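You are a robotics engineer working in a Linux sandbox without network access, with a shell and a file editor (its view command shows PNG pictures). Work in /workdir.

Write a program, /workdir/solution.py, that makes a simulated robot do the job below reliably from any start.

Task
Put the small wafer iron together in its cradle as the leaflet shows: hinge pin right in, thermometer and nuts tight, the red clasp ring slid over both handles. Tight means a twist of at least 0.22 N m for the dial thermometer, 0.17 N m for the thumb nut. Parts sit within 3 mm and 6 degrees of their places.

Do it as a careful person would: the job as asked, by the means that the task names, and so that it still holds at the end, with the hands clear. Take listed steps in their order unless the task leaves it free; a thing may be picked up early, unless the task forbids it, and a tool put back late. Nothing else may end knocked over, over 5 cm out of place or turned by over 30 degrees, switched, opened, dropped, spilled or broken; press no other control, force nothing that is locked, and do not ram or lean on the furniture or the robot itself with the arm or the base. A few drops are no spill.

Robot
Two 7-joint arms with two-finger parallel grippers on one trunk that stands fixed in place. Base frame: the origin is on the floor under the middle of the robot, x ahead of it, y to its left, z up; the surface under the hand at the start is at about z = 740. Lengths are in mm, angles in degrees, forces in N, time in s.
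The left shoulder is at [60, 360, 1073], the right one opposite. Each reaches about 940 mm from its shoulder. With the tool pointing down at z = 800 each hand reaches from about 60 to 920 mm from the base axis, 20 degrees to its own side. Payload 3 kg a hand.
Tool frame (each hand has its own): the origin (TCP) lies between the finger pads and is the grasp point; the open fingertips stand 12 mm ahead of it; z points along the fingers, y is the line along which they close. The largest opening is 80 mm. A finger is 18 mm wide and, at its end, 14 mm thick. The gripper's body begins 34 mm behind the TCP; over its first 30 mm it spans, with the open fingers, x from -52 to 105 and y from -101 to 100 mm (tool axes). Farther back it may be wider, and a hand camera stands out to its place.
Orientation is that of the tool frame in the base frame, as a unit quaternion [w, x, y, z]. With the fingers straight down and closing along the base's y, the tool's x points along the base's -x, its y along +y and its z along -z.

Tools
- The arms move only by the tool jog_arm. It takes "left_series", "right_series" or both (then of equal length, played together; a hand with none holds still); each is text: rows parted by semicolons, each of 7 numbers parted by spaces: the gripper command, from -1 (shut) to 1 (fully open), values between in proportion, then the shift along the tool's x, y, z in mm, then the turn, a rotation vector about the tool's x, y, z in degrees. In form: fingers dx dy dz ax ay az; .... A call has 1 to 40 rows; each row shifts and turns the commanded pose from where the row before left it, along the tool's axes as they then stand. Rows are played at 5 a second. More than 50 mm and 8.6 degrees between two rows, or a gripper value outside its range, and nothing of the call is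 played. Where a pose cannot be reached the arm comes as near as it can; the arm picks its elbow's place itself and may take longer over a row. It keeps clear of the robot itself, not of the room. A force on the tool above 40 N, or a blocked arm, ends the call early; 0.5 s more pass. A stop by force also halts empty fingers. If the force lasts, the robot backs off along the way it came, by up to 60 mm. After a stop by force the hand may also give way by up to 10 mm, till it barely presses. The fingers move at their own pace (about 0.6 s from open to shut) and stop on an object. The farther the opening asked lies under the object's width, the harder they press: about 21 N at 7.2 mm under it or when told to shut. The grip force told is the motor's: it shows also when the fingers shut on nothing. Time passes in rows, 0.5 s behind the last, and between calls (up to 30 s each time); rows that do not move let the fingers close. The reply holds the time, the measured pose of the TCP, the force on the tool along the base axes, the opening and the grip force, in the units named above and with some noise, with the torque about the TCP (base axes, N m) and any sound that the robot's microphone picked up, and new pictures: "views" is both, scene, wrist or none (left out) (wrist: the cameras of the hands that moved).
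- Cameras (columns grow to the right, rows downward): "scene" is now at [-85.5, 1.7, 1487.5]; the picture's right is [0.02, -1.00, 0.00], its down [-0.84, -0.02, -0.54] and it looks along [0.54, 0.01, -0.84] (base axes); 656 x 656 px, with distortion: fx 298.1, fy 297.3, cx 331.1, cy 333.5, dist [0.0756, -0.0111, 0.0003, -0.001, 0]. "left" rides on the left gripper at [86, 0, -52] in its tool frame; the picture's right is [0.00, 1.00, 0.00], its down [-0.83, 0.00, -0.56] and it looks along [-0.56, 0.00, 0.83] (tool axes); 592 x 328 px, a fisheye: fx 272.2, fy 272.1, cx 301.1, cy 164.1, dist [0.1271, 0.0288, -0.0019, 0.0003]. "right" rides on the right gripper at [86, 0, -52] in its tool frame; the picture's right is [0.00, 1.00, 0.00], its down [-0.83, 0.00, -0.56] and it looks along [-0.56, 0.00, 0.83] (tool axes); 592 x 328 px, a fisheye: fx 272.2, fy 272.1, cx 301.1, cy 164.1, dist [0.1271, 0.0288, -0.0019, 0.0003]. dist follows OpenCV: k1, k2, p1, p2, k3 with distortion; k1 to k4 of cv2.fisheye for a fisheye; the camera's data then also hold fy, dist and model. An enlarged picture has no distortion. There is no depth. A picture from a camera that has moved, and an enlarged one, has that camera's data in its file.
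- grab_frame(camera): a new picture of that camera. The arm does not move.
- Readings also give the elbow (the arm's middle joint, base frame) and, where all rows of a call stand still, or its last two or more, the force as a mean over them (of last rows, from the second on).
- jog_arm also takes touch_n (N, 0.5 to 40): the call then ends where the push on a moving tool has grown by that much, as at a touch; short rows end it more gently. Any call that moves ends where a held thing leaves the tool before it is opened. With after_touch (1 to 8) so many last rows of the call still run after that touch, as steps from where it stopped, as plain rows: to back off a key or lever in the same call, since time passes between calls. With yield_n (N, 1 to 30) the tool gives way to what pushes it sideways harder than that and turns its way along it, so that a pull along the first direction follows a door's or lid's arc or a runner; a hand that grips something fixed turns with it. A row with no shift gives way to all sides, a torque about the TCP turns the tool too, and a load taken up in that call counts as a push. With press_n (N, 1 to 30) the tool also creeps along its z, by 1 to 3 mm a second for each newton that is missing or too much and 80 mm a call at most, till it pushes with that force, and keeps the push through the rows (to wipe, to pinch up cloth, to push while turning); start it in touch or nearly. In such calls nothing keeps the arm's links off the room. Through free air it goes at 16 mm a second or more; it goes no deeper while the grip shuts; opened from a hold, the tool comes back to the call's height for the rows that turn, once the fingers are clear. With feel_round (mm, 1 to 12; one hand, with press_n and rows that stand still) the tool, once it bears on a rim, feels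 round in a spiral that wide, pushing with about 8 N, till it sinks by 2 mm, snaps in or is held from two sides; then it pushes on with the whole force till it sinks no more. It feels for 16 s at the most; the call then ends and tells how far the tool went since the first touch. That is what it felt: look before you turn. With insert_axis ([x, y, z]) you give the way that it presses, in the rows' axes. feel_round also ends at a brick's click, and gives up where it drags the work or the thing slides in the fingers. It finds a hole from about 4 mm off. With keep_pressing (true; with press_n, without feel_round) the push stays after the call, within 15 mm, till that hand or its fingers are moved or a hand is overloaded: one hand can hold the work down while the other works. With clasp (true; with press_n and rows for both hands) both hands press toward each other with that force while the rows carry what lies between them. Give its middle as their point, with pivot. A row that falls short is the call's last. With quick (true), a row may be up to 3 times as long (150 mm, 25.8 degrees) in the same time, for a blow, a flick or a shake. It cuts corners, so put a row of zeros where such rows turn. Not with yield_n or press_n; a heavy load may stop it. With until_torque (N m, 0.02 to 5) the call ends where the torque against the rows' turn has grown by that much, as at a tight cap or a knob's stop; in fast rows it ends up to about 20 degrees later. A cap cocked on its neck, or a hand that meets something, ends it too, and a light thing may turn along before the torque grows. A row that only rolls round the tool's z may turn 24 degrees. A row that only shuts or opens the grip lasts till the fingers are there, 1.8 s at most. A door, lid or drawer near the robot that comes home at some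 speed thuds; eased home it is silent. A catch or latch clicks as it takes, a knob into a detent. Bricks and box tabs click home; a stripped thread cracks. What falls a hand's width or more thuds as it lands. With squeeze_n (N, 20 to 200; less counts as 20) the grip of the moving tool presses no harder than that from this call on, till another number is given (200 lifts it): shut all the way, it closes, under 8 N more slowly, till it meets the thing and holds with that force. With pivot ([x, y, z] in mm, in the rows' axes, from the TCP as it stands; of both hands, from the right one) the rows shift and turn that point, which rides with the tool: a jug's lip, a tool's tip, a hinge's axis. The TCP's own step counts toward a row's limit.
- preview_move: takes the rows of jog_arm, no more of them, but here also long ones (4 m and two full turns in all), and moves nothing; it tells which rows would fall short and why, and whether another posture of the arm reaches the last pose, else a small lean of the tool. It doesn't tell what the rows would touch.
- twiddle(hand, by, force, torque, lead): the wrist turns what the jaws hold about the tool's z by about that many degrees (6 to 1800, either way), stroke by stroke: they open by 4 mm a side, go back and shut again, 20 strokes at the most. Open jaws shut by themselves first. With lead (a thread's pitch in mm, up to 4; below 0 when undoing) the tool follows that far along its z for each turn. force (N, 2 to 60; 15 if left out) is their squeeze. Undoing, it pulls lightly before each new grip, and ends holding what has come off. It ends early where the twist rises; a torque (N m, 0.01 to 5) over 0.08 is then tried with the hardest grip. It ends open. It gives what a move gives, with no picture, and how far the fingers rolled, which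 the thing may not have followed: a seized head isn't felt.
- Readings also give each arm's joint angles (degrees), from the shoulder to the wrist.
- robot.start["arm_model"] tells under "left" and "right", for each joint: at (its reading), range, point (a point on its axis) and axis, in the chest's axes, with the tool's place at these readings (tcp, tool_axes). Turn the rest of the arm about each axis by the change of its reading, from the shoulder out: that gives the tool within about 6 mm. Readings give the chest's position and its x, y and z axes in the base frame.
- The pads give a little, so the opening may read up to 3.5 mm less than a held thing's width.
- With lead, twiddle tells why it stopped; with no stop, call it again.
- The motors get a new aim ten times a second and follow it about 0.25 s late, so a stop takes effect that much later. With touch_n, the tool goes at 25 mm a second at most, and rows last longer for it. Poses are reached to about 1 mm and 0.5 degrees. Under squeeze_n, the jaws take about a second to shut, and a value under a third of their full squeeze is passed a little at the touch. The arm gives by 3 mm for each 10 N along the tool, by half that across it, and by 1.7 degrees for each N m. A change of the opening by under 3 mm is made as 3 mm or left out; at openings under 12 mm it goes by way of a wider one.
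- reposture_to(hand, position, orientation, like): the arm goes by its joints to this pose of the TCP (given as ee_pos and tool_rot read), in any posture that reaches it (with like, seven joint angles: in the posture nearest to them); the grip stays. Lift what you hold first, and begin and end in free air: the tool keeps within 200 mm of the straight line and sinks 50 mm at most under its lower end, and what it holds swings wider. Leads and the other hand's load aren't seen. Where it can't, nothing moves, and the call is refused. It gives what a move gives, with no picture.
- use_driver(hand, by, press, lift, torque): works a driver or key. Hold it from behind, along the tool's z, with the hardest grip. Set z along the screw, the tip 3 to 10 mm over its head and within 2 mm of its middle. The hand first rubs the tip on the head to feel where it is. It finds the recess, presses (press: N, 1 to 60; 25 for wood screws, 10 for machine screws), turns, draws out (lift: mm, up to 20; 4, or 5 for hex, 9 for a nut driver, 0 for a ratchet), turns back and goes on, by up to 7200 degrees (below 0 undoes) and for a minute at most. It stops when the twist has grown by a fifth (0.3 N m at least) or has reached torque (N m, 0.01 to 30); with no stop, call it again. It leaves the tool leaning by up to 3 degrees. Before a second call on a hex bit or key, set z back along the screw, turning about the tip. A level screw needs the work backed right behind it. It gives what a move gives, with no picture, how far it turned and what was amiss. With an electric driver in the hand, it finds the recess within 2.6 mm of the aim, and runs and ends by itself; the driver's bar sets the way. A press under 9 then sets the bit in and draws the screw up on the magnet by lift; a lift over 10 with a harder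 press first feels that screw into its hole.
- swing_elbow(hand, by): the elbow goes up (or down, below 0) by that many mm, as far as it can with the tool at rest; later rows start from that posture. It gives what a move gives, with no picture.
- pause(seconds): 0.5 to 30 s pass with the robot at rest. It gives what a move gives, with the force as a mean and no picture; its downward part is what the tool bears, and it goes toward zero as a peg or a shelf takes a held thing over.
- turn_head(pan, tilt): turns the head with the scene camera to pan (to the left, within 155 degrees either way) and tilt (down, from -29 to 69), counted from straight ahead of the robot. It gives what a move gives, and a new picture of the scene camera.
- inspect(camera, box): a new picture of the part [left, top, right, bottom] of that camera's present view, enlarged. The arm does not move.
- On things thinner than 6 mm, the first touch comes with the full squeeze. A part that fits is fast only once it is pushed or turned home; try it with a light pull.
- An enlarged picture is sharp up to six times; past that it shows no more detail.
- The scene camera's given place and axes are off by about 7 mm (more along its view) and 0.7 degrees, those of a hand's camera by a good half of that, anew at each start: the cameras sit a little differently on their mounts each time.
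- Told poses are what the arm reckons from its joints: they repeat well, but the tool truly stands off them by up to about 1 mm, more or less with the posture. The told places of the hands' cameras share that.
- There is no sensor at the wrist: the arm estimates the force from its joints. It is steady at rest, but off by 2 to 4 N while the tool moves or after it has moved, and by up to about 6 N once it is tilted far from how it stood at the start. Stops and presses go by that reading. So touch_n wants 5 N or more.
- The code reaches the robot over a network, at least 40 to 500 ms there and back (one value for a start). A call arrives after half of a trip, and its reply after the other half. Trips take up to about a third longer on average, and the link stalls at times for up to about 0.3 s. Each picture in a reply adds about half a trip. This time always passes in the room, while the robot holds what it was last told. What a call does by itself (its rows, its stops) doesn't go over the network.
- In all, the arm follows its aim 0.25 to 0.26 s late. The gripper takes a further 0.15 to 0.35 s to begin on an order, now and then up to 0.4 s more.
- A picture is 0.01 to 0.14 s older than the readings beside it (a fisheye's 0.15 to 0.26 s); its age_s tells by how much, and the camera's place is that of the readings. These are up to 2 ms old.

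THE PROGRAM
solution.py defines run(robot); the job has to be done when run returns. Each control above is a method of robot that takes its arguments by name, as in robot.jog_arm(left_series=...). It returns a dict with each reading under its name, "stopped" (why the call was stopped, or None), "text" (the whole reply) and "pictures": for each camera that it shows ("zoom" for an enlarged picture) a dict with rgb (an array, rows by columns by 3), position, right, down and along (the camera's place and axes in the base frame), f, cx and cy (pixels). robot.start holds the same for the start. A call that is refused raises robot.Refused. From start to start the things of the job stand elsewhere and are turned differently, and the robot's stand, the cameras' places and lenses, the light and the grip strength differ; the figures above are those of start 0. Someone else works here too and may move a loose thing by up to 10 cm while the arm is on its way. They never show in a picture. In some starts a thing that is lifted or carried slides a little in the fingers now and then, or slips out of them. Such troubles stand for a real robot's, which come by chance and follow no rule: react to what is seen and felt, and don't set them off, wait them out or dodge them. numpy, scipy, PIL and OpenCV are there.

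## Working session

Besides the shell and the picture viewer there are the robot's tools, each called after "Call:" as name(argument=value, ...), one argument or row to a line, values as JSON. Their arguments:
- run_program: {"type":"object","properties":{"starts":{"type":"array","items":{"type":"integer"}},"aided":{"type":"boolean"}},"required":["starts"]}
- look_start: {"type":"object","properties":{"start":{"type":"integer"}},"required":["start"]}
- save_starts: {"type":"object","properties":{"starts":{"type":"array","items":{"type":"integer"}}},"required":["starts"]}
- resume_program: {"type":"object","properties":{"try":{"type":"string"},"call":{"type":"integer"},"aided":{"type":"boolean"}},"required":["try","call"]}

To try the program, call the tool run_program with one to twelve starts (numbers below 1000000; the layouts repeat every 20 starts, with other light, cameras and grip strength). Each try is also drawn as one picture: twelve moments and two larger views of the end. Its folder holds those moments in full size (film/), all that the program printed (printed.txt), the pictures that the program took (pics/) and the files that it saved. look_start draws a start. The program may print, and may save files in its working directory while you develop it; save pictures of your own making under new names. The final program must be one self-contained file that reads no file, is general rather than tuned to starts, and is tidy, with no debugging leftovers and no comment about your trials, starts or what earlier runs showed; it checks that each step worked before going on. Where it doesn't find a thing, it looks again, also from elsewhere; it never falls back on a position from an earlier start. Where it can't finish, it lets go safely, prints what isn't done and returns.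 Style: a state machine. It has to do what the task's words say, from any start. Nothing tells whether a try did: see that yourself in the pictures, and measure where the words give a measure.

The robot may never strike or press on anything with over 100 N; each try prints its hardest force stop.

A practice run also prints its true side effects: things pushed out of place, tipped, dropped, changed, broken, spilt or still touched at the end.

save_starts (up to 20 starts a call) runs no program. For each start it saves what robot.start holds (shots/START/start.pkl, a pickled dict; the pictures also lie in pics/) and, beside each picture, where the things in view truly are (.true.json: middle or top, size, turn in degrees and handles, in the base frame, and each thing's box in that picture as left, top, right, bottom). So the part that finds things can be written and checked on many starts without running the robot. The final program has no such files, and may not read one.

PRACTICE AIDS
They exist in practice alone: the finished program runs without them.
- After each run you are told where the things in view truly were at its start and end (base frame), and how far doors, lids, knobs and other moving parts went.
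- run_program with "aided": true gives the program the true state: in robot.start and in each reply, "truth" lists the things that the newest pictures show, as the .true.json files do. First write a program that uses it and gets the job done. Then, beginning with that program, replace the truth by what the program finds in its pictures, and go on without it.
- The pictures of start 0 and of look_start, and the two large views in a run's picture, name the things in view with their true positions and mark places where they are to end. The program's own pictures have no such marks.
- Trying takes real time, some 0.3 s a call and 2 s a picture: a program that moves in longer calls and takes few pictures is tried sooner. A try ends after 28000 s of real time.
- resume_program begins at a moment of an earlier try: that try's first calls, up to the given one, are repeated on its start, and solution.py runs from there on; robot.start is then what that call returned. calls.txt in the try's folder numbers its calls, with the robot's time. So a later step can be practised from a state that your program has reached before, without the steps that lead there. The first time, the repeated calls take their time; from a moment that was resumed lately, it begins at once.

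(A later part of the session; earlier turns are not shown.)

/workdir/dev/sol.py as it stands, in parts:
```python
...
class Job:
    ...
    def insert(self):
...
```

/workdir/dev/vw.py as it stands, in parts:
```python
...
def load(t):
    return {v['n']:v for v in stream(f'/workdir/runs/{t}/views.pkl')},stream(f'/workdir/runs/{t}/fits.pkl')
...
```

```bash
cd /workdir; cat src/80_job.py; cat dev/log.py dev/build.sh dev/resume.sh dev/lg.sh dev/vw.py dev/ofl.py dev/h1.py
```

```text
# ---------------------------------------------------------------- the state machine

def fingers(tool, width):
    """The two fingers as shapes in the base frame."""
    return [box(-10, 10, y0, y1, -45, FINGERTIP + 0.5, 20).at(tool)
            for y0, y1 in ((width / 2 - 0.5, width / 2 + 22), (-width / 2 - 22, -width / 2 + 0.5))]


def block(part, T):
    """The box round a part."""
    return box(*np.column_stack([part.low, part.high]).ravel(), 50).at(T)


def squared(part, T):
    """The same pose without the noise of a fit: a part that nearly rests flat does so exactly, and a
    round one has its x axis as high as it can be."""
    middle = part.middle(T)
    for rest in part.rests:
        down = min((twin[:3, :3] @ rest[2, :3] for twin in part.twins), key=lambda up: -up @ T[2, :3])
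        if part is not PIN and angle_between(down, T[2, :3]) < 4:
            axis = np.cross(T[:3, :3] @ down, UP)
            T = pose(turn=np.degrees(axis)) @ T
    if part.round:
        T = frame(T[:3, 3], UP if abs(T[2, 2]) < 0.999 else (1, 0, 0), T[:3, 2])
    return shifted(T, middle - part.middle(T))


class Job:
    """Each state is a method that does its share and gives the next state; None ends the job."""

    def __init__(self, robot):
        self.robot = robot
        self.arms = [Arm(robot, 'left'), Arm(robot, 'right')]
        self.bench = Bench()
        self.head = None
        self.arm = None         # the arm that is out over the table
        self.step = None        # the step for which a part is being fetched
        self.thing = None       # that part as it lay
        self.plan = None
        self.held = None        # its pose in the tool's frame while it is in the hand
        self.troubles = collections.Counter()

    # ------------------------------------------------------------ moving and looking

    def boxes(self):
        """What the working hand fills, with its load."""
        boxes = hand_boxes(self.arm.width, max(self.arm.width, self.arm.opening))
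        if self.held is None:
            return boxes
        load = apply(self.held, self.step.part.cloud)
        return np.concatenate([boxes, [(load.min(0), load.max(0))]])

    def travel(self, goal):
        pace = dict(step=25, turn=6) if self.held is not None else {}
        self.arm.move(*find_route(self.arm, goal, self.boxes(), self.bench.cloud(self.arm)), **pace)

    def use(self, arm):
        """Makes room for arm by sending the other one home."""
        if self.arm not in (arm, None):
            self.travel(self.arm.home)
        self.arm = arm

    def vantage(self, arm, point, distance, yaw):
        """A pose within reach and with room to spare from which the arm's camera sees point."""
        cloud, boxes = near(self.bench.cloud(arm), point, 450), hand_boxes(0, 80)
        for turn, more, (slant, lean) in itertools.product(
                (0, -25, 25, -50, 50), (0, 50), ((30, 0), (42, 0), (15, 0), (42, -15), (42, -30), (30, 20))):
            tool = viewpoint(point, distance + more, yaw + turn, slant, lean)
            if arm.reaches(tool) and clearance(tool, boxes, cloud) > 20:
                return tool
        return None

    def look_from(self, point, distance, yaw, span):
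        tool = self.vantage(self.arm, point, distance, yaw)
        if tool is None:
            return None
        self.travel(tool)
        return self.arm.look(point, span)

    def take_stock(self, view):
        self.bench.take_stock(view, [finger.points for finger in fingers(view.tool, self.arm.width)])

    def screens(self, but=None):
        """What may hide a part from the working hand's camera."""
        shapes = fingers(self.arm.tcp, self.arm.width)
        shapes += [part.painted.at(T) for part, T in self.bench.assembled(self.arm) if part is not but]
        if self.held is not None and but is not self.step.part:
            shapes.append(block(self.step.part, self.arm.tcp @ self.held))
        return sum(shapes)

    # ------------------------------------------------------------ states

    def find_iron(self):
        for arm in self.arms:
            arm.opening = 80.0
            arm.move(arm.home)
        self.head = Head(self.robot)
        for aside in (0, 300, -300):
            view = self.head.look((620, aside, 780), 1300)
            nothing = view.covered([], 0)
            for score, guess in spot(LOWER, view, nothing, lambda _: TABLE + CRADLE_HEIGHT)[:2]:
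                iron, match = refine(LOWER, [view], placed(guess, (*guess[:2, 3], TABLE + CRADLE_HEIGHT)), FLAT, 12)
                if score > 0.55 and match > 0.5:
                    behind = [pose((iron[0, 3] + 150, iron[1, 3] - 60, TABLE), (0, 0, a)) for a in range(-24, 25, 4)]
                    guess = likeness(LEAFLET, view, nothing, behind)[1]
                    self.bench.leaflet = refine(LEAFLET, [view], guess, [30, 30, 0, 0, 0, 6], 25)[0]
                    self.bench.iron[None] = iron
                    return self.calibrate
        raise Trouble('the iron is not in sight')

    def calibrate(self):
        """Each hand views the lower half from several sides to learn how its camera sits."""
        bench = self.bench
        seen = bench.iron[None]
        for arm in self.arms:
            self.use(arm)
            ahead = bearing(seen[:3, 3] - arm.shoulder) / 2
            end = -75 if arm.sign * seen[1, 0] < 0 else 235
            sights = [(70, 300, ahead, 460), (0, 220, ahead + 65, 260), (0, 220, ahead - 65, 260),
                      (end, 160, ahead + 40, 130), (end, 160, ahead - 40, 130)]
            views = [self.look_from(apply(seen, (x, 0, 10)), *how) for x, *how in sights]
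            arm.mount, arm.focus, bench.iron[arm], match = fit_camera([view for view in views if view], seen)
            if match < 0.6:
                raise Trouble(f'the {arm.side} camera does not agree with the iron')
        bench.iron[None] = bench.iron[self.arms[0]]
        self.use(None)
        self.head.wood = None
        view = self.head.look(apply(seen, (80, 0, 0)), 560)
        start = seen @ inv(bench.iron[None]) @ view.camera
        twist, _ = adjust(LOWER, [view], lambda x, _: inv(nudged(inv(seen @ inv(bench.iron[None])) @ view.camera, x))
                          @ bench.iron[None], [7, 7, 9, 0.7, 0.7, 0.7], 10)
        self.head.correction = nudged(bench.iron[None] @ inv(seen) @ view.camera, twist) @ inv(view.camera)
        bench.leaflet = raised(bench.iron[None] @ inv(seen) @ bench.leaflet, 0)
        return self.survey

    def survey(self):
        """Finds the loose things anew: with the head, and with the hands where the head misses some."""
        bench = self.bench
        self.use(None)
        bench.things = []
        centre = bench.base(LOWER)[:3, 3]
        for aside in (-90, -420, 240):
            bench.take_stock(self.head.look(centre + (-70, aside, -20), 620))
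        for ahead, aside in [(60, -170), (60, 130)] + list(itertools.product((-200, 0, 130), (-420, -200, 0, 220))):
            if not bench.missing():
                break
            point = centre + (ahead, aside, -20)
            self.use(min(self.arms, key=lambda arm: norm(point - arm.shoulder)))
            view = self.look_from(point, 260, 0, 380)
            if view:
                self.take_stock(view)
        return self.choose

    def choose(self):
        """Picks the part to fetch next."""
        bench = self.bench
        to_do = [step for step in bench.steps if not step.done]
        if not to_do:
            return self.finish
        self.step = to_do[0]
        things = bench.loose(self.step.part)
        if not things:
            raise Trouble(f'the {self.step.part.name} is not in sight')
        self.thing = max(things, key=lambda thing: thing.trust)
        if self.step.part.radius < 20:
            part=self.step.part; bench.forget(self.thing)
            self.thing = Thing(part, part.lying(part.rests[part is RING], np.r_[part.middle(self.thing.pose)[:2], part.foot(self.thing.pose)]), 1); bench.note(self.thing)
        self.plan = self.plan_fetch()
        return self.measure

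    def plan_fetch(self):
        step, thing, bench = self.step, self.thing, self.bench
        plan = plan_move(self.arms, step.part, thing.pose, lambda arm: bench.seat(step, arm),
                         lambda arm: bench.cloud(arm, without=thing), upright=step.torque is not None)
        if plan is None:
            raise Trouble(f'no hand can take the {step.part.name}')
        return plan

    def measure(self):
        """Finds just how the part lies, from two sides."""
        part, bench = self.step.part, self.bench
        self.use(self.plan.arm)
        point = part.middle(self.thing.pose)
        distance, span = 150 + part.radius, 50 + 2.4 * part.radius
        ahead = bearing(point - self.arm.shoulder) / 2
        views = [self.look_from(point, distance, ahead + turn, span) for turn in (-35, 35)]
        views = [view for view in views if view]
        screens = sum(part.painted.at(T) for part, T in bench.assembled(self.arm))
        spread = [8, 8, 5, 12, 12, 12] if part.radius < 40 else [8, 8, 2, 2, 2, 8]
        T, match = refine(part, views, self.thing.pose, spread, 10, screens)
        for way in ways_to_lie(part)[::2] if part.radius < 20 else ():
            guess = shifted(way, part.middle(T) - part.middle(way))
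            T, match = max((T, match), refine(part, views, guess, spread, 4, screens), key=lambda fit: fit[1])
        bench.forget(self.thing)
        if match < 0.45:
            raise Trouble(f'the {part.name} is not where it was')
        T = squared(part, T)
        level = min((TABLE, TABLE + BOARD_HEIGHT), key=lambda level: abs(level - part.foot(T)))
        self.thing = Thing(part, raised(T, max(0, level - part.foot(T))), 1.0)
        bench.note(self.thing)
        self.plan = self.plan_fetch()
        return self.grasp if self.plan.arm is self.arm else self.measure

    def grasp(self):
        arm, part, plan = self.arm, self.step.part, self.plan
        hold = inv(self.thing.pose) @ plan.take
        back = pose((0, 0, -45))
        arm.opening = plan.opening
        self.travel(plan.take @ back)
        view = arm.look(part.middle(self.thing.pose), 40 + 2.4 * part.radius)
        T, match = refine(part, [view], self.thing.pose, [2, 2, 0.2, 0, 0, 0 if part.round else 1], 4, self.screens())
        if match < 0.4:
            raise Trouble(f'the {part.name} has been moved')
        take = T @ hold
        arm.move(take @ back, take @ pose((0, 0, -32)))
        if arm.feel(take, 8, 2.5) > 2:
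            raise Trouble(f'something is in the way of the {part.name}')
        arm.set_opening(0)
        if abs(arm.width - HOLDS[part].width + 1) > 3:
            raise Trouble(f'the fingers missed the {part.name}')
        self.bench.forget(self.thing)
        self.held = inv(arm.tcp) @ T
        arm.move(raised(arm.aim, 25), step=6)
        return self.insert

    def gauge(self, view):
        """Finds how the part sits in the fingers now."""
        arm, part, held = self.arm, self.step.part, self.held
        twist, match = adjust(part, [view], lambda x, _: inv(arm.mount) @ nudged(held, x), [0.7, 0.3, 1.5, 0.5, 4, 1], 4,
                              sum(fingers(inv(held), arm.width)).unseen())
        if match < 0.35 or arm.width < HOLDS[part].width - 5:
            raise Trouble(f'the {part.name} has slipped')
        self.held = nudged(held, twist)

    def insert(self):
        arm, step, part, bench = self.arm, self.step, self.step.part, self.bench
        twin = min(part.twins, key=lambda twin: norm(rotation_of(
            inv(self.plan.put) @ bench.seat(step, arm) @ twin @ inv(self.held))))

        def tool(short):
            entry = bench.base(step.base, arm)[:3, :3] @ step.entry
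            return shifted(bench.seat(step, arm) @ twin @ inv(self.held), -short * entry)

        entry = bench.base(step.base, arm)[:3, :3] @ step.entry
        self.travel(self.lookout(tool(step.run_up)) if entry[2] < -0.9 else tool(step.run_up))
        self.gauge(arm.look(part.middle(arm.tcp @ self.held), min(400, 40 + 2.4 * part.radius)))
        self.sight()
        arm.move(tool(step.run_up), step=15)
        arm.move(tool(step.run_up - 3))
        arm.settle(tool(step.run_up - 3), entry)
        left = arm.feel(tool(-10), step.push) - 10
        if step.torque:
            return self.tighten
        if left > step.run_up / 4:
            arm.play([arm.aim] * 5, press_n=8, feel_round=4, insert_axis=list(entry @ arm.aim[:3, :3]))
            left = arm.feel(tool(-10), step.push) - 10
        if left > 2.5:
            raise Trouble(f'the {part.name} stuck {left:.0f} mm short')
        return self.let_go

    def lookout(self, hover):
        """A pose near hover from which the camera sees past the held part to its seat."""
        past = apply(self.held, self.step.part.cloud)[:, 0].max()
        for share in (1, 0.6, 0.3):
            tool = raised(hover, 12) @ pose((-share * past, 0, 0))
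            if self.arm.reaches(tool) and clearance(tool, self.boxes(), self.bench.cloud(self.arm)) > 8:
                return tool
        return hover

    def sight(self):
        """Finds just where the seat is: the iron has play in its cradle, and so has the plate on it."""
        arm, step, bench = self.arm, self.step, self.bench
        iron, seat = bench.base(LOWER, arm), bench.seat(step, arm)
        point = step.part.middle(seat)
        view = arm.look(point, min(300, 90 + 2 * step.part.radius))
        hand = sum(fingers(arm.tcp, arm.width)) + block(step.part, arm.tcp @ self.held)
        parts = [(part, inv(iron) @ T) for part, T in bench.assembled(arm)]
        whole = Part('iron', [(sum(part.edges.at(T) for part, T in parts), 'black')])
        T, match = track(whole, [view], iron, hand)
        if match > 0.4:
            bench.iron[arm] = T
        base = bench.base(step.base, arm)
        mark = Part('mark', [(step.base.edges.around(apply(inv(base), point), step.part.radius + 32), 'black')])
        T, match = refine(mark, [view], base, [0.7, 0.7, 0.1, 0, 0, 0], 1.2, self.screens(step.base))
        if match > 0.4 and step.base is PLATE:
            bench.plate = inv(bench.base(LOWER, arm)) @ T
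        elif match > 0.4:
            bench.iron[arm] = T

    def tighten(self):
        arm, step = self.arm, self.step
        for _ in range(4):
            reply = arm.read(self.robot.twiddle(hand=arm.side, by=1800, lead=1.0, torque=1.4 * step.torque))
            arm.aim, arm.opening = arm.tcp, arm.width
            if reply['stopped']:
                break
        return self.let_go

    def let_go(self):
        arm = self.arm
        arm.set_opening(HOLDS[self.step.part].width + 6)
        self.held = None
        arm.move(arm.aim @ pose((0, 0, -50)), step=10)
        return self.check

    def check(self):
        arm, step, part, bench = self.arm, self.step, self.step.part, self.bench
        seat = bench.seat(step, arm)
        view = arm.look(part.middle(seat), min(400, 50 + 2.4 * part.radius))
        T, match = refine(part, [view], seat, [1, 1, 1, 1, 1, 1], 1.9, self.screens())
        if part is PLATE:
            bench.plate = pose((*(inv(bench.base(LOWER, arm)) @ T)[:2, 3], step.seat[2, 3]))
        step.done = True
        return self.choose

    def finish(self):
        self.use(None)
        return None


def run(robot):
    job = Job(robot)
    state = job.find_iron
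    while state:
        state = state()
import pickle, time, traceback, os
np.set_printoptions(precision=2,suppress=True,linewidth=200)
LOGF=open('log.txt','a'); NV=[0]; JOB=[None]; KEEP={}
def log(*a):
    print(*a,file=LOGF); LOGF.flush()
def pp(T): return f'{T[:3,3].round(1)} r{rotation_of(T).round(1)}'
_View=View.__init__
def _vi(self,picture,camera,wood,tool=None,focus=1.0):
    _View(self,picture,camera,wood,tool,focus); NV[0]+=1; self.n=NV[0]
    with open('views.pkl','ab') as f: pickle.dump(dict(n=self.n,png=cv2.imencode('.jpg',self.rgb[...,::-1],[1,97,cv2.IMWRITE_JPEG_SAMPLING_FACTOR,cv2.IMWRITE_JPEG_SAMPLING_FACTOR_444])[1],f=picture['f'],cx=picture['cx'],cy=picture['cy'],camera=camera,wood=wood,tool=tool,focus=focus),f)
View.__init__=_vi
_adjust=adjust; QUIET=[0]
def adjust(part,views,to_camera,spread,reach,screens=0):
    x,m=_adjust(part,views,to_camera,spread,reach,screens)
    if not QUIET[0]:
        log('    fit',part.name,[v.n for v in views],np.round(x[:13],2),round(m,2))
        with open('fits.pkl','ab') as f:
            for v in views: pickle.dump((v.n,part.name,m,v.outline(screens+part.edges,to_camera(x,v))[1].astype(np.float32),v.camera@to_camera(x,v)),f)
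    return x,m
_tr=track
def track(part,views,guess,screens,*a):
    QUIET[0]=1; t=time.process_time(); T,m=_tr(part,views,guess,screens,*a); QUIET[0]=0
    log('    track',[v.n for v in views],(T-guess)[:3,3],rotation_of(T@inv(guess)),round(m,2),f'{time.process_time()-t:.1f}s')
    with open('fits.pkl','ab') as f:
        for v in views: pickle.dump((v.n,part.name,m,v.outline(screens.unseen()+part.edges.at(T),inv(v.camera))[1].astype(np.float32),T),f)
    return T,m
_ts=Bench.take_stock
def _take(self,view,hand=()):
    QUIET[0]=1; t=time.process_time(); _ts(self,view,hand); QUIET[0]=0
    log('    stock',view.n,f'{time.process_time()-t:.1f}s',' '.join(f'{t.part.name}({t.part.middle(t.pose)[0]:.0f},{t.part.middle(t.pose)[1]:.0f} {t.trust:.2f})' for t in self.things))
Bench.take_stock=_take
_pm=plan_move
def plan_move(arms,part,*a,**k):
    t=time.process_time(); p=_pm(arms,part,*a,**k)
    f=lambda T:f'{T[:3,3].round(0)} yaw {yaw_and_swing(T)[0]:.0f} sw {yaw_and_swing(T)[1][:2].round(0)}'
    log('    plan',part.name,f'{time.process_time()-t:.1f}s',p and f'{p.arm.side} {p.price:.1f} open {p.opening} take {f(p.take)} put {f(p.put)}')
    return p
class Spy:
    def __init__(s,r): s.r=r; s.start=r.start; s.Refused=r.Refused; s.n=0
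    def __getattr__(s,name):
        def call(**k):
            s.n+=1; r=getattr(s.r,name)(**k)
            s.last=r
            if name in('twiddle','pause','reposture_to'):
                log(f'  #{s.n} t={r["clock"]:.0f}',name,k,'|',extra(r))
            return r
        return call
VERBOSE=True
def extra(r): return ' | '.join(l for l in r['text'].split('\n') if not l.startswith(('clock','left_','right_','chest','head','left joints','right joints')))[:600]
_play=Arm.play
def _pl(self,poses,**o):
    st=_play(self,poses,**o); r=self.robot.last; g=poses[-1]
    if o or st or VERBOSE:
        log(f'  #{self.robot.n} t={r["clock"]:.0f} {self.side[0]} n{len(poses)}',*([o] if o else []),self.tcp[:3,3],'err',self.tcp[:3,3]-g[:3,3],rotation_of(self.tcp@inv(g)).round(1),'F',self.force,'T',self.torque,'w',self.width,r[self.side+'_finger_force'],extra(r))
    return st
Arm.play=_pl
def drive(job,state,until=None):
    while state:
        log(f'== {state.__name__} {job.step.part.name if job.step else ""} (call {job.robot.n})')
        if until and until(job,state): return state
        t=time.process_time()
        try: state=state()
        except Trouble as e:
            log('!! trouble',e); print('trouble',e,'call',job.robot.n); return None
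        snap(job,state)
PARTS={p.name:p for p in (LOWER,PLATE,PIN,COVER,DIAL,SPACER,GRIP,NUT,RING,BOARD,LEAFLET)}
import io, base64, zlib
def snap(job,state):
    os.makedirs('snap',exist_ok=True)
    if state is None: return
    class P(pickle.Pickler):
        def persistent_id(s,o):
            if isinstance(o,Part): return ('part',o.name)
            if isinstance(o,Spy): return ('robot',)
            if isinstance(o,np.ndarray) and o.dtype==np.uint8 and o.ndim==3: return ('img',o.shape)
            if isinstance(o,type) and o.__name__ in globals() and globals()[o.__name__] is o: return ('cls',o.__name__)
        def reducer_override(s,o):
            if isinstance(o,tuple) and hasattr(o,'_fields'): return (type(o),tuple(o))
            return NotImplemented
    b=io.BytesIO()
    try: P(b).dump((job.__dict__,state.__name__,NV[0],job.robot.n))
    except Exception as e: log('snap failed',repr(e)); return
    open(f'snap/{job.robot.n}.pkl','wb').write(b.getvalue())
def unsnap(text,robot):
    class U(pickle.Unpickler):
        def persistent_load(s,k):
            return PARTS[k[1]] if k[0]=='part' else robot if k[0]=='robot' else np.zeros(k[1],np.uint8) if k[0]=='img' else globals()[k[1]]
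    d,name,NV[0],robot.n=U(io.BytesIO(zlib.decompress(base64.b64decode(text)))).load()
    job=Job.__new__(Job); job.__dict__.update(d)
    return job,getattr(job,name)
RESUME=None; HOOK=None
def run(robot):
    if RESUME: job,state=unsnap(RESUME,Spy(robot))
    else: job=Job(Spy(robot)); state=job.find_iron
    try:
        if HOOK: state=HOOK(job,state)
        drive(job,state)
    except Exception: log(traceback.format_exc()); print(traceback.format_exc()[-600:])
#!/bin/bash
# usage: build.sh [extra files appended]
cd /workdir; cat src/*.py > solution.py; for f in "$@"; do echo >> solution.py; cat dev/$f >> solution.py; done
cat src/*.py > dev/sol.py
python3 -c "import ast;ast.parse(open('/workdir/solution.py').read())"
#!/bin/bash
# usage: resume.sh TRY CALL [extra dev files]
cd /workdir; t=$1; c=$2; shift; shift
python3 -c "
import zlib,base64
open('dev/_resume.py','w').write('RESUME=%r\n'%base64.b64encode(zlib.compress(open('runs/$t/snap/$c.pkl','rb').read())).decode())"
dev/build.sh log.py _resume.py "$@"
#!/bin/bash
# compact log
grep -v -E "^  #[0-9]+ t=[0-9]+ [lr] n[0-9]+ \[.*[0-9] $" /workdir/runs/$1/log.txt | sed -E 's/ +/ /g; s/\[ /[/g; s/ \]/]/g; s/ \((left|right) hand\)//; s/the force on the tool changed by as much as was asked.*/TOUCH/; s/; the commanded pose is now the measured one//; s/ T \[[^]]*\]//' | cut -c1-${2:-230}
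# usage: vw.py TRY n1 n2 ... [-c cols] [-s size] [-raw]   overlay of the last fits on logged views
import sys,pickle,cv2,numpy as np
def stream(p):
    out=[]
    try:
        with open(p,'rb') as f:
            while True: out.append(pickle.load(f))
    except (EOFError,FileNotFoundError): pass
    return out
def load(t):
    return {v['n']:v for v in stream(f'/workdir/runs/{t}/views.pkl')},stream(f'/workdir/runs/{t}/fits.pkl')
def tile(v,fits,size,raw=False,crop=1.0):
    im=cv2.imdecode(v['png'],1); im=(255*(im/255.)**0.7).astype(np.uint8)
    n=im.shape[0]; k=size/(n*crop); o=n*(1-crop)/2
    im=cv2.warpAffine(im,np.array([[k,0,-o*k+(k-1)/2],[0,k,-o*k+(k-1)/2]]),(size,size),flags=cv2.INTER_CUBIC)
    last={}
    for f in fits:
        if f[0]==v['n']: last[f[1]]=f
    txt=str(v['n'])
    for c,f in zip([(0,255,0),(255,0,255),(255,255,0),(0,128,255)]*3,last.values()):
        txt+=f' {f[1][:9]} {f[2]:.2f}'
        if not raw:
            for p in f[3]: cv2.circle(im,tuple(np.int32(((p-o)*k+(k-1)/2)*8)),5,c,-1,cv2.LINE_AA,3)
    cv2.putText(im,txt,(3,14),0,0.45,(0,0,0),3); cv2.putText(im,txt,(3,14),0,0.45,(255,255,255),1)
    return im
def sheet(tiles,c,out='/tmp/m.png'):
    tiles=tiles+[np.zeros_like(tiles[0])]*(-len(tiles)%c)
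    cv2.imwrite(out,np.vstack([np.hstack(tiles[i:i+c]) for i in range(0,len(tiles),c)]))
if __name__=='__main__':
    a=sys.argv[1:]; opt=dict(c=3,s=420,z=1.0); raw='-raw' in a; a=[x for x in a if x!='-raw']
    for k in opt:
        if '-'+k in a: i=a.index('-'+k); opt[k]=type(opt[k])(a[i+1]); del a[i:i+2]
    tiles=[]
    for x in a:
        if 'start' in x: V,F=load(x); continue
        lo,_,hi=x.partition('-')
        tiles+=[tile(V[n],F,opt['s'],raw,opt['z']) for n in range(int(lo),int(hi or lo)+1) if n in V]
    sheet(tiles,min(opt['c'],len(tiles)))
# offline helpers on logged runs
import sys,pickle,cv2,numpy as np,time
sys.path.insert(0,'/workdir/dev')
from sol import *
import vw
np.set_printoptions(precision=2,suppress=True,linewidth=200)
PARTS={p.name:p for p in (LOWER,PLATE,PIN,COVER,DIAL,SPACER,GRIP,NUT,RING,BOARD,LEAFLET)}
def pp(T): return f'{T[:3,3].round(1)} r{rotation_of(T).round(1)}'
_c={}
def view(t,n):
    if t not in _c: _c[t]=vw.load(t)
    v=_c[t][0][n]
    w=View(dict(rgb=cv2.imdecode(v['png'],1)[...,::-1].copy(),f=v['f'],cx=v['cx'],cy=v['cy']),v['camera'],v['wood'],v['tool'],v['focus']); w.n=n; w.raw=v
    return w
def fitpose(t,n,name):
    view(t,n); return [f[4] for f in _c[t][1] if f[0]==n and f[1]==name][-1]
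class Dummy: n=0
def job_at(t,call):
    import sol
    class U(pickle.Unpickler):
        def persistent_load(s,k):
            return PARTS[k[1]] if k[0]=='part' else Dummy() if k[0]=='robot' else np.zeros(k[1],np.uint8) if k[0]=='img' else getattr(sol,k[1])
    d,name,_,_=U(open(f'/workdir/runs/{t}/snap/{call}.pkl','rb')).load()
    job=Job.__new__(Job); job.__dict__.update(d); return job
def show(v,items,size=520,crop=1.0,raw=False):
    fits=[(v.n,f'{part.name}{i}',m,v.outline((scr.unseen() if scr else 0)+part.edges.at(T),inv(v.camera))[1],None) for i,(part,T,m,scr) in enumerate(items)]
    return vw.tile(v.raw,fits,size,raw,crop)
def HOOK(job,state):
    arm=job.arm; arm.read(job.robot.start); arm.aim,arm.opening=arm.tcp,arm.width
    def tw(**k):
        r=arm.read(job.robot.twiddle(hand=arm.side,**k)); arm.aim,arm.opening=arm.tcp,arm.width
        log('   ->',arm.tcp[:3,3],yaw_and_swing(arm.tcp)[0].round(),arm.width); return r
    T=arm.aim
    def pic():
        arm.opening=60
        arm.move(placed(T,arm.tcp[:3,3])); arm.look(arm.tcp[:3,3],70)
    pic()
    for t in TORQUES:
        tw(by=90,lead=1.0,torque=t); pic()
    return None
TORQUES=(0.22,0.3,0.36,0.44,0.55,0.7,1.0)
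```

View /workdir/start0/pics/000_scene.png

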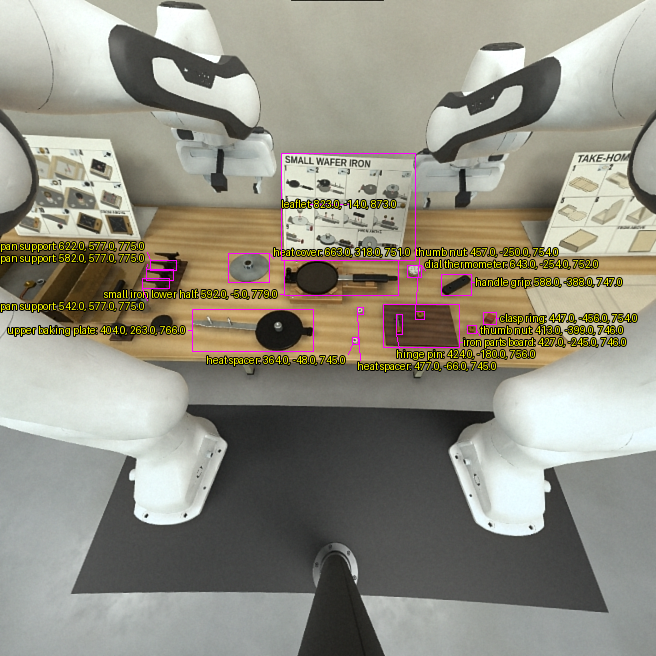

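```bash
cd /workdir; dev/lg.sh 020_start20 200 | tail -60; ls runs/020_start20 runs/020_start20/snap
```

```text
 fit thumb nut [65, 66] [5.89 -3.41 -0.7 -0.56 -0.44 1.47] 0.88
 fit thumb nut [65, 66] [0.02 -0.06 -0.02 -0.53 -0.42 -3.71] 0.87
 fit thumb nut [65, 66] [0.48 1.53 3.65 -9.21 32.57 -11.69] 0.48
 fit thumb nut [65, 66] [0.15 0.94 2.97 -20.52 20.15 -3.23] 0.36
 fit thumb nut [65, 66] [1.02 0.43 -2.32 22.98 -5.79 10.47] 0.31
 fit thumb nut [65, 66] [0.86 1.77 -3.01 31.35 8.78 15.6] 0.46
 fit thumb nut [65, 66] [-1.01 0.35 -2.5 17.18 18.07 -5.11] 0.46
 fit thumb nut [65, 66] [-0.72 0.83 -2.06 5.01 23.9 7.39] 0.43
 plan thumb nut 0.1s left 0.1 open 36.5 take [457. -251. 763.] yaw -105 sw [-0. -0.] put [593. -130. 827.] yaw -90 sw [-0. 0.]
== grasp thumb nut (call 204)
 fit thumb nut [67] [-0.53 0.66 -0.01 0. -0. 0.] 0.94
 #208 t=775 l n13 {'touch_n': 8} [456. -249.7 762.9] err [-0.23 0.17 -0.19] [-0.1 0.1 0.] F [1.5 -0.4 2.] w 38.2 0.1 
== insert thumb nut (call 210)
 fit thumb nut [68] [0.07 -0.58 1.05 -0.28 -0.03 0.] 0.96
 track [69] [-3.59 -0.9 0.] [0.02 -0. -0.16] 0.34 3.9s
 fit mark [69] [-0.09 0.14 -0. 0. -0. -0.] 0.23
 #216 t=791 l n21 {'touch_n': 7.0} [593.8 -130. 841.] err [-0.01 -0.02 23.63] [-0. 0.4 -0.1] F [3. -1.4 2.] w 22.1 42.5 stopped in row 10: TOUCH
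== tighten thumb nut (call 216)
 #217 t=814 twiddle {'hand': 'left', 'by': 1800, 'lead': 1.0, 'torque': 0.238} | fingers rolled: 130.0 | strokes: 2 | stopped: the grip shut on nothing
== let_go thumb nut (call 217)
== check thumb nut (call 220)
 fit thumb nut [71] [-0.43 -0.52 0.03 0.14 -0.07 -0.] 0.11
== choose thumb nut (call 221)
 plan clasp ring 0.8s right 5.2 open 37.6 take [442. -464. 765.] yaw 0 sw [-0. -15.] put [595. -172. 789.] yaw 91 sw [0. -15.]
== measure clasp ring (call 221)
 fit clasp ring [72, 73] [-2.12 7.07 -0.26 1.35 9.31 16.1] 0.22
 fit clasp ring [72, 73] [3.16 2.32 -1.83 -11.71 -9.46 -1.04] 0.18
 fit clasp ring [72, 73] [3. 0.22 -4.66 -11.12 15.36 8.46] 0.26
 fit clasp ring [72, 73] [2.12 -4.17 -7.09 -4.07 -2.1 -2.21] 0.36
 fit clasp ring [72, 73] [1. -0.32 -2.68 -1.2 -4.23 -30.9] 0.39
 fit clasp ring [72, 73] [-0.7 -0.54 -1.35 -4.51 13.67 14.92] 0.24
 fit clasp ring [72, 73] [-0.28 0.52 6.74 6.1 -16.34 -0.35] 0.31
 fit clasp ring [72, 73] [-2.13 1.79 3.7 0.97 2.14 -18.41] 0.34
 fit clasp ring [72, 73] [0.4 0.3 0.23 -4.23 -8.02 -13.55] 0.27
 fit clasp ring [72, 73] [-1.18 0.86 2.99 24.34 -27.69 1.6] 0.33
 fit clasp ring [72, 73] [-2.26 0.97 1.85 1.06 0.88 22.9] 0.33
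 fit clasp ring [72, 73] [-3.93 2.18 9.44 -6.35 1.78 10.62] 0.39
 fit clasp ring [72, 73] [-5.59 5.12 14.64 -0.78 -0.68 -2.51] 0.78
 fit clasp ring [72, 73] [0.85 0.12 -5.54 -2.87 -4.1 -8.02] 0.25
 fit clasp ring [72, 73] [1.06 1.04 -0.05 -0.4 1.04 25.43] 0.64
 fit clasp ring [72, 73] [0.24 -0.16 -0.01 -7.84 5.91 -6.13] 0.57
 fit clasp ring [72, 73] [1.28 0.77 -1.39 2.08 2.16 -30.91] 0.59
 fit clasp ring [72, 73] [-3.61 0.47 0.13 -4.48 9.89 -1.61] 0.23
 fit clasp ring [72, 73] [1.15 2.08 -10.04 0.46 0.96 12.24] 0.24
 plan clasp ring 0.9s right 5.6 open 37.6 take [441. -453. 765.] yaw -33 sw [0. -15.] put [595. -172. 789.] yaw 91 sw [0. -15.]
== grasp clasp ring (call 226)
 fit clasp ring [74] [-0.34 0.2 -0.03 -0. 0. 0.39] 0.94
 #230 t=842 r n13 {'touch_n': 8} [441.5 -453.2 764.8] err [0.57 -0.19 0.18] [-0.3 0. 0.4] F [0.3 -1.4 1.3] w 37.7 0.1 
== insert clasp ring (call 232)
 fit clasp ring [75] [-0.09 0.28 0.6 0.05 0.81 0.07] 0.82
 track [76] [-3.1 -1.17 0.23] [-0.02 0. -0.09] 0.37 3.3s
 fit mark [76] [-0.46 -0.01 -0. 0. -0. -0.] 0.67
 #238 t=862 r n32 {'touch_n': 20} [595.4 -201.3 789.] err [0.75 -39.54 -0.67] [-0.6 0. 0.1] F [0.7 -3.5 1.] w 23.2 42.0 stopped in row 13: TOUCH
 #239 t=868 r n5 {'press_n': 8, 'feel_round': 4, 'insert_axis': [np.float64(-0.9615780601837434), np.float64(-0.00786555887634795), np.float64(0.27441896282296285)]} [593.2 -171.9 789.3] err [-1.99 29
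 #240 t=870 r n7 {'touch_n': 20} [594. -171.8 789.3] err [-0.65 -10.04 -0.37] [-0.5 -0.1 -0.9] F [1.7 -3.7 0.8] w 23.2 41.7 stopped in row 7: TOUCH
== let_go clasp ring (call 240)
== check clasp ring (call 242)
 fit clasp ring [77] [-1.13 -0.45 -0.16 0.67 0.27 -0.11] 0.9
== choose clasp ring (call 243)
== finish clasp ring (call 243)
runs/020_start20:
calls.txt
film
film.png
fits.pkl
log.txt
pics
printed.txt
snap
solution.py
views.pkl

runs/020_start20/snap:
176.pkl
180.pkl
186.pkl
192.pkl
195.pkl
198.pkl
199.pkl
204.pkl
210.pkl
216.pkl
217.pkl
220.pkl
221.pkl
226.pkl
232.pkl
240.pkl
242.pkl
243.pkl
```

```bash
cd /workdir; dev/lg.sh 016_start20 180 | head -120
```

```text
== find_iron (call 0)
 fit lower half [1] [17.94 0.75 0. -0. -0. 0.9] 0.6
 fit leaflet [1] [-5.18 -1.84 0. 0. -0. 0.07] 0.6
== calibrate (call 4)
 fit lower half [2, 3, 4, 5, 6] [4.86 -1.27 0.11 -0. 0.01 -2.97 1.06 -1.81 9.82 -0.29 0.16 -0.05 -0.19] 0.75
 fit lower half [7, 8, 9, 10, 11] [4.57 -1.03 -0.01 -0.04 0. -2.8 3.27 1.96 2.88 0.31 -0. -0.2 -0.37] 0.75
 fit lower half [12] [2.86 -5.96 -2.78 -0.75 0.28 1.39] 0.84
== survey (call 27)
 stock 13 1.8s parts board(424,-243 0.61) upper plate(413,267 0.26) heat cover(664,315 0.36) hinge pin(422,-178 0.76) thermometer(642,-257 0.69) thumb nut(451,-247 0.71) spacer(476
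 stock 14 1.6s upper plate(413,267 0.26) parts board(424,-244 0.76) heat cover(664,315 0.36) handle grip(586,-391 0.69) hinge pin(422,-178 0.76) thermometer(642,-257 0.69) clasp ri
 stock 15 1.5s parts board(424,-244 0.76) handle grip(586,-391 0.69) hinge pin(422,-178 0.76) thermometer(642,-257 0.69) clasp ring(448,-464 0.51) thumb nut(406,-396 0.77) thumb nu
== choose (call 30)
 plan upper plate 0.0s right 1.6 open 36 take [399. 184. 767.] yaw 176 sw [-0. 0.] put [592. 75. 802.] yaw 0 sw [0. 0.]
== measure upper plate (call 30)
 fit upper plate [16, 17] [-1.2 -3.17 0.09 0. 0.17 0.62] 0.8
 plan upper plate 0.0s right 1.6 open 36 take [398. 181. 767.] yaw 176 sw [-0. 0.] put [592. 75. 802.] yaw 0 sw [0. 0.]
== grasp upper plate (call 34)
 fit upper plate [18] [0.2 -0.03 -0.17 0. -0. 0.14] 0.76
 #38 t=91 r n13 {'touch_n': 8} [397.9 180.5 766.5] err [-0.15 -0.42 -0.01] [-0.1 0.1 0.2] F [0.1 0.4 1.6] w 36.1 0.0 
== insert upper plate (call 40)
 fit upper plate [19] [0.13 0.57 0.23 -0.11 -0.12 0.03] 0.71
 track [20] [0.86 -0.3 -0.16] [0.01 -0. -0.31] 0.83 0.4s
 fit mark [20] [0.01 0.03 -0.01 0. 0. -0.] 0.83
 #52 t=122 r n18 {'touch_n': 10} [593.2 75.7 801.5] err [0.07 0.58 0.87] [0. -0. 0.4] F [1.1 0.1 0.7] w 21.4 42.2 
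== let_go upper plate (call 52)
== check upper plate (call 54)
 fit upper plate [21] [0.31 0.32 -0.58 0.05 0.17 0.56] 0.79
== choose upper plate (call 55)
 plan hinge pin 1.2s left 4.2 open 29.5 take [392. -177. 763.] yaw -1 sw [0. 0.] put [558. 173. 791.] yaw -0 sw [30. 0.]
== measure hinge pin (call 55)
 fit hinge pin [22, 23] [2.49 -3.11 0.02 -0.99 0.03 0.89] 0.84
 plan hinge pin 1.2s left 4.2 open 29.5 take [395. -180. 763.] yaw -0 sw [0. 0.] put [558. 173. 791.] yaw -0 sw [30. 0.]
== grasp hinge pin (call 60)
 fit hinge pin [24] [-0.68 -0.29 -0.02 -0. 0. 0.] 0.81
 #64 t=151 l n13 {'touch_n': 8} [394.7 -180.7 763.7] err [0.71 -0.44 0.68] [0.1 0.2 -0.2] F [0.9 -0.2 0.4] w 29.7 0.0 
== insert hinge pin (call 66)
 fit hinge pin [25] [0. -0.25 0.3 0. 0.89 0.86] 0.71
 track [26] [0.16 -0.36 -0.32] [0.01 -0.02 -0.13] 0.7 1.3s
 fit mark [26] [-0.05 -0.05 -0. -0. 0. -0.] 0.68
 #72 t=173 l n40 {'touch_n': 20} [559.8 173. 791.4] err [-0.69 0.25 0.01] [0.1 0.1 -0.5] F [-3.4 2.7 1.7] w 14.5 42.3 
== let_go hinge pin (call 72)
== check hinge pin (call 74)
 fit hinge pin [27] [0.5 0.53 0.1 0.01 -0.07 -0.03] 0.93
== choose hinge pin (call 75)
 plan heat cover 0.5s left 1.6 open 46 take [663. 315. 763.] yaw -46 sw [0. -0.] put [593. 75. 810.] yaw -75 sw [-0. 0.]
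== measure heat cover (call 75)
 fit heat cover [28, 29] [-0.74 3.76 0.49 -0.09 -0.25 -0.5] 0.62
 plan heat cover 0.6s left 1.6 open 46 take [662. 319. 763.] yaw -45 sw [-0. -0.] put [593. 75. 810.] yaw -75 sw [-0. 0.]
== grasp heat cover (call 79)
 fit heat cover [30] [0.04 0.41 -0.17 0. 0. 0.] 0.71
 #83 t=195 l n13 {'touch_n': 8} [662.1 318.6 763.6] err [-0.36 -0.37 0.68] [0.3 0.1 -0.] F [1.8 -0.9 1.5] w 46.5 0.1 
== insert heat cover (call 85)
 fit heat cover [31] [-0.1 -0.57 1.23 -0.03 0.34 -0.01] 0.71
 track [32] [1.88 0.16 -0.03] [-0. 0. -0.04] 0.82 1.4s
 fit mark [32] [0.03 -0.03 0. 0. 0. -0.] 0.79
 #91 t=216 l n28 {'touch_n': 7.0} [594.3 75.6 812.3] err [-0.29 0.13 1.63] [0.2 0.1 0.1] F [-0.2 -1.1 0.3] w 33.1 41.8 
== let_go heat cover (call 91)
== check heat cover (call 93)
 fit heat cover [33] [-0.09 0.47 0.75 0.24 -0.14 0.01] 0.82
== choose heat cover (call 94)
 plan thermometer 0.1s right 0.1 open 57 take [642. -257. 764.] yaw 60 sw [-0. 0.] put [593. 75. 834.] yaw 90 sw [-0. 0.]
== measure thermometer (call 94)
 fit thermometer [34, 35] [1.1 2.93 -0.36 0.41 -1.12 -0.31] 0.74
 fit thermometer [34, 35] [0.02 -5.89 -1.64 -29.72 0.14 -0.85] 0.73
 fit thermometer [34, 35] [0.02 1.73 3.31 2.56 -2.52 -4.18] 0.27
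 fit thermometer [34, 35] [4.22 -4.19 -1.53 -21.2 -20.97 -0.82] 0.75
 fit thermometer [34, 35] [2.52 -2.24 -1.97 -1.99 -1.77 0.3] 0.22
 fit thermometer [34, 35] [5.96 -0.09 -1.51 -0.34 -29.81 -0.38] 0.75
 fit thermometer [34, 35] [1.35 -0.93 -1.48 -1.44 -10.82 2.41] 0.24
 fit thermometer [34, 35] [4.19 4.13 -1.5 21.02 -20.82 1.1] 0.75
 fit thermometer [34, 35] [-0.66 0.54 0.93 2.35 -0.66 -0.85] 0.21
 fit thermometer [34, 35] [-0.02 5.92 -1.6 29.77 0.08 0.2] 0.74
 fit thermometer [34, 35] [2.8 -1.15 -2.08 4.7 -1.87 3.99] 0.27
 fit thermometer [34, 35] [-4.11 4.22 -1.7 21.16 20.88 0.22] 0.74
 fit thermometer [34, 35] [3.98 3.03 -1.8 17.51 7.78 11.56] 0.31
 fit thermometer [34, 35] [-5.76 0.12 -1.72 0.36 29.41 -0.1] 0.73
 fit thermometer [34, 35] [1.34 1.45 -1.13 2.69 14.57 4.53] 0.34
 fit thermometer [34, 35] [-4.01 -4.05 -1.69 -20.62 20.77 -0.61] 0.74
 fit thermometer [34, 35] [3.4 -3.86 -1.26 -20.28 6.71 -16.] 0.34
 plan thermometer 0.1s right 0.1 open 57 take [643. -254. 764.] yaw 60 sw [0. -0.] put [593. 75. 834.] yaw 90 sw [-0. 0.]
== grasp thermometer (call 99)
 fit thermometer [36] [-0.27 -0.52 0. 0. -0. 0.] 0.75
 #103 t=241 r n13 {'touch_n': 8} [642.2 -254.7 764.5] err [-0.12 -0.34 0.9] [0. 0.2 0.1] F [0.5 -0.3 1.6] w 57.5 0.1 
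== insert thermometer (call 105)
 fit thermometer [37] [0.11 0.04 0.71 0.01 0.03 -0.] 0.72
 track [38] [0.94 -1.26 0.32] [-0. -0. 0.] 0.71 1.9s
 fit mark [38] [0.05 0.43 0.01 -0. 0. -0.] 0.77
 #111 t=259 r n13 {'touch_n': 7.0} [594.3 74.5 838.9] err [0.04 0.22 4.65] [-0. -0.1 0.3] F [0.8 0.4 0.7] w 42.8 41.7 stopped in row 13: TOUCH
== tighten thermometer (call 111)
!! trouble stop
```

```bash
cd /workdir; sed -i 's/^TORQUES=.*/TORQUES=(0.17,0.24,0.28,0.33,0.4,0.5,0.7)/; s/arm.opening=60/arm.opening=40/' dev/h1.py; dev/lg.sh 020_start20 200 | head -30; dev/resume.sh 020_start20 195 h1.py
```

```text
== choose handle grip (call 176)
 plan thumb nut 0.1s right 0.1 open 36.5 take [406. -396. 755.] yaw 45 sw [0. 0.] put [594. -69. 827.] yaw 76 sw [0. 0.]
== measure thumb nut (call 176)
 fit thumb nut [58, 59] [7.65 -2.33 -0.46 -0.1 -0.51 -0.32] 0.82
 fit thumb nut [58, 59] [0.02 0.04 0.01 0.06 -0.5 1.69] 0.85
 fit thumb nut [58, 59] [0.2 -0.12 2.93 -7.89 25.51 2.26] 0.41
 fit thumb nut [58, 59] [-0.68 2.07 3.44 -23.01 24.17 -18.62] 0.44
 fit thumb nut [58, 59] [-0.09 0.82 2.83 -28.86 7.06 -2.55] 0.35
 fit thumb nut [58, 59] [1.34 2.1 -3.08 33.95 10.35 22.35] 0.45
 fit thumb nut [58, 59] [-0.63 1.11 -2.86 22.45 23.25 6.09] 0.47
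 fit thumb nut [58, 59] [-0.88 -0.28 -2.21 4.81 23.22 -4.56] 0.38
 plan thumb nut 0.1s right 0.1 open 36.5 take [414. -399. 755.] yaw 45 sw [0. -0.] put [594. -69. 827.] yaw 76 sw [0. 0.]
== grasp thumb nut (call 180)
 fit thumb nut [60] [-0.98 -0.66 -0.02 -0. -0. -0.] 0.95
 #184 t=541 r n13 {'touch_n': 8} [412.9 -399.3 756.1] err [0.36 -0.05 1.02] [0.2 0.2 0.3] F [0.6 0.4 1.8] w 35.4 0.1 
== insert thumb nut (call 186)
 fit thumb nut [61] [0.13 -0.14 0.64 -0.05 0.22 0.] 0.96
 track [62] [-0.25 -0.56 0.07] [-0.03 -0. -0.] 0.36 3.0s
 fit mark [62] [-0.18 -0.33 -0.01 0. -0. -0.] 0.93
 #192 t=559 r n21 {'touch_n': 7.0} [594.2 -69.4 834.5] err [0.05 -0.35 16.] [-0. -0. 0.5] F [1.5 0.1 0.7] w 21.6 41.4 stopped in row 14: TOUCH
== tighten thumb nut (call 192)
 #193 t=624 twiddle {'hand': 'right', 'by': 1800, 'lead': 1.0, 'torque': 0.238} | fingers rolled: 1080.0 | strokes: 7
 #194 t=687 twiddle {'hand': 'right', 'by': 1800, 'lead': 1.0, 'torque': 0.238} | fingers rolled: 900.0 | strokes: 6
 #195 t=746 twiddle {'hand': 'right', 'by': 1800, 'lead': 1.0, 'torque': 0.238} | fingers rolled: 415.0 | strokes: 6 | stopped: the twist at the wrist rose to the torque asked for
== let_go thumb nut (call 195)
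== check thumb nut (call 198)
 fit thumb nut [64] [-0.45 0.45 0.23 0.05 -0.08 0.] 0.25
== choose thumb nut (call 199)
 plan thumb nut 0.1s left 0.1 open 36.5 take [451. -247. 763.] yaw -105 sw [0. 0.] put [593. -130. 827.] yaw -90 sw [-0. 0.]
== measure thumb nut (call 199)
```

Call:
resume_program(
  try="020_start20",
  call=195,
)

```text
start 20: the program ran to its end; ended at 855 s after 23 calls; force stops 0; side effects: none; picture: runs/023_start20/film.png
truly, at the start (base frame, mm): upper baking plate middle [404.0, 263.0, 766.0], turned 86.0 degrees; hinge pin middle [424.0, -180.0, 756.0], turned -90.0 degrees; heat cover middle [663.0, 319.0, 751.0], turned -4.0 degrees; handle grip middle [588.0, -387.0, 747.0], turned 124.0 degrees; clasp ring middle [447.0, -456.0, 754.0], turned 149.0 degrees; heat spacer middle [364.0, -48.0, 745.0], turned -113.0 degrees; heat spacer middle [477.0, -66.0, 745.0], turned -14.0 degrees; dial thermometer middle [643.0, -254.0, 752.0], turned 140.0 degrees; thumb nut middle [457.0, -250.0, 754.0], turned -90.0 degrees; thumb nut middle [414.0, -399.0, 746.0], turned 157.0 degrees; small iron lower half middle [592.0, -5.0, 779.0], turned -90.0 degrees; iron parts board middle [427.0, -245.0, 746.0], turned -90.0 degrees; leaflet middle [823.0, -14.0, 873.0], turned -95.0 degrees
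truly, at the end (base frame, mm): upper baking plate middle [588.0, -7.0, 801.0], turned -92.0 degrees; hinge pin middle [582.0, 169.0, 784.0], turned -91.0 degrees; heat cover middle [591.0, 74.0, 799.0], turned -36.0 degrees; handle grip middle [585.0, -100.0, 805.0], turned 88.0 degrees; clasp ring middle [447.0, -456.0, 754.0], turned 149.0 degrees; dial thermometer middle [590.0, 75.0, 822.0], turned 151.0 degrees; thumb nut middle [457.0, -250.0, 754.0], turned -90.0 degrees; thumb nut middle [586.0, -70.0, 818.0], turned 166.0 degrees; small iron lower half middle [592.0, -6.0, 779.0], turned -90.0 degrees; leaflet middle [823.0, -14.0, 873.0], turned -95.0 degrees; iron parts board middle [427.0, -245.0, 746.0], turned -90.0 degrees; gas knob middle [371.0, 635.0, 768.0], turned -90.0 degrees; burner cup middle [467.0, 605.0, 766.0], turned -90.0 degrees; burner cap middle [412.0, 535.0, 748.0], turned -90.0 degrees; knob rest middle [377.0, 635.0, 746.0], turned -90.0 degrees; pan support middle [542.0, 577.0, 775.0], turned -90.0 degrees
truly, parts that move: take-home box lid flap turns from 90 (shut) to 0 (open) degrees: 0 at the start, 0 to 0 on the way, 0 at the end; take-home box left lid wing turns from 90 (shut) to 0 (open) degrees: 0 at the start, 0 to 0 on the way, 0 at the end
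```

```bash
cd /workdir; dev/lg.sh 023_start20 220; python3 - <<'E'
import sys; sys.path.insert(0,'dev')
import vw
V,F=vw.load('023_start20'); print(list(V))
E
python3 dev/vw.py 023_start20 60-80 -c 4 -s 300 -raw
```

```text
 #198 t=761 twiddle {'hand': 'right', 'by': 90, 'lead': 1.0, 'torque': 0.17} | fingers rolled: 2.0 | strokes: 2 | stopped: the twist at the wrist rose to the torque asked for
 -> [589.3 -71.7 829.8] 76.0 35.0
 #201 t=781 twiddle {'hand': 'right', 'by': 90, 'lead': 1.0, 'torque': 0.24} | fingers rolled: 90.0 | strokes: 3
 -> [589.3 -70.8 830.2] -12.0 34.5
 #204 t=796 twiddle {'hand': 'right', 'by': 90, 'lead': 1.0, 'torque': 0.28} | fingers rolled: 90.0 | strokes: 2
 -> [588.4 -70.7 830.3] -11.0 34.5
 #207 t=810 twiddle {'hand': 'right', 'by': 90, 'lead': 1.0, 'torque': 0.33} | fingers rolled: 90.0 | strokes: 2
 -> [588.4 -70.7 830.] -12.0 34.5
 #210 t=824 twiddle {'hand': 'right', 'by': 90, 'lead': 1.0, 'torque': 0.4} | fingers rolled: 90.0 | strokes: 2
 -> [587.7 -70.3 830.3] -12.0 34.7
 #213 t=838 twiddle {'hand': 'right', 'by': 90, 'lead': 1.0, 'torque': 0.5} | fingers rolled: 90.0 | strokes: 2
 -> [587.6 -69.7 830.4] -12.0 34.7
 #216 t=851 twiddle {'hand': 'right', 'by': 90, 'lead': 1.0, 'torque': 0.7} | fingers rolled: 90.0 | strokes: 2
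 -> [586.4 -69.9 830.5] -12.0 34.7
[63, 64, 65, 66, 67, 68, 69, 70]
```

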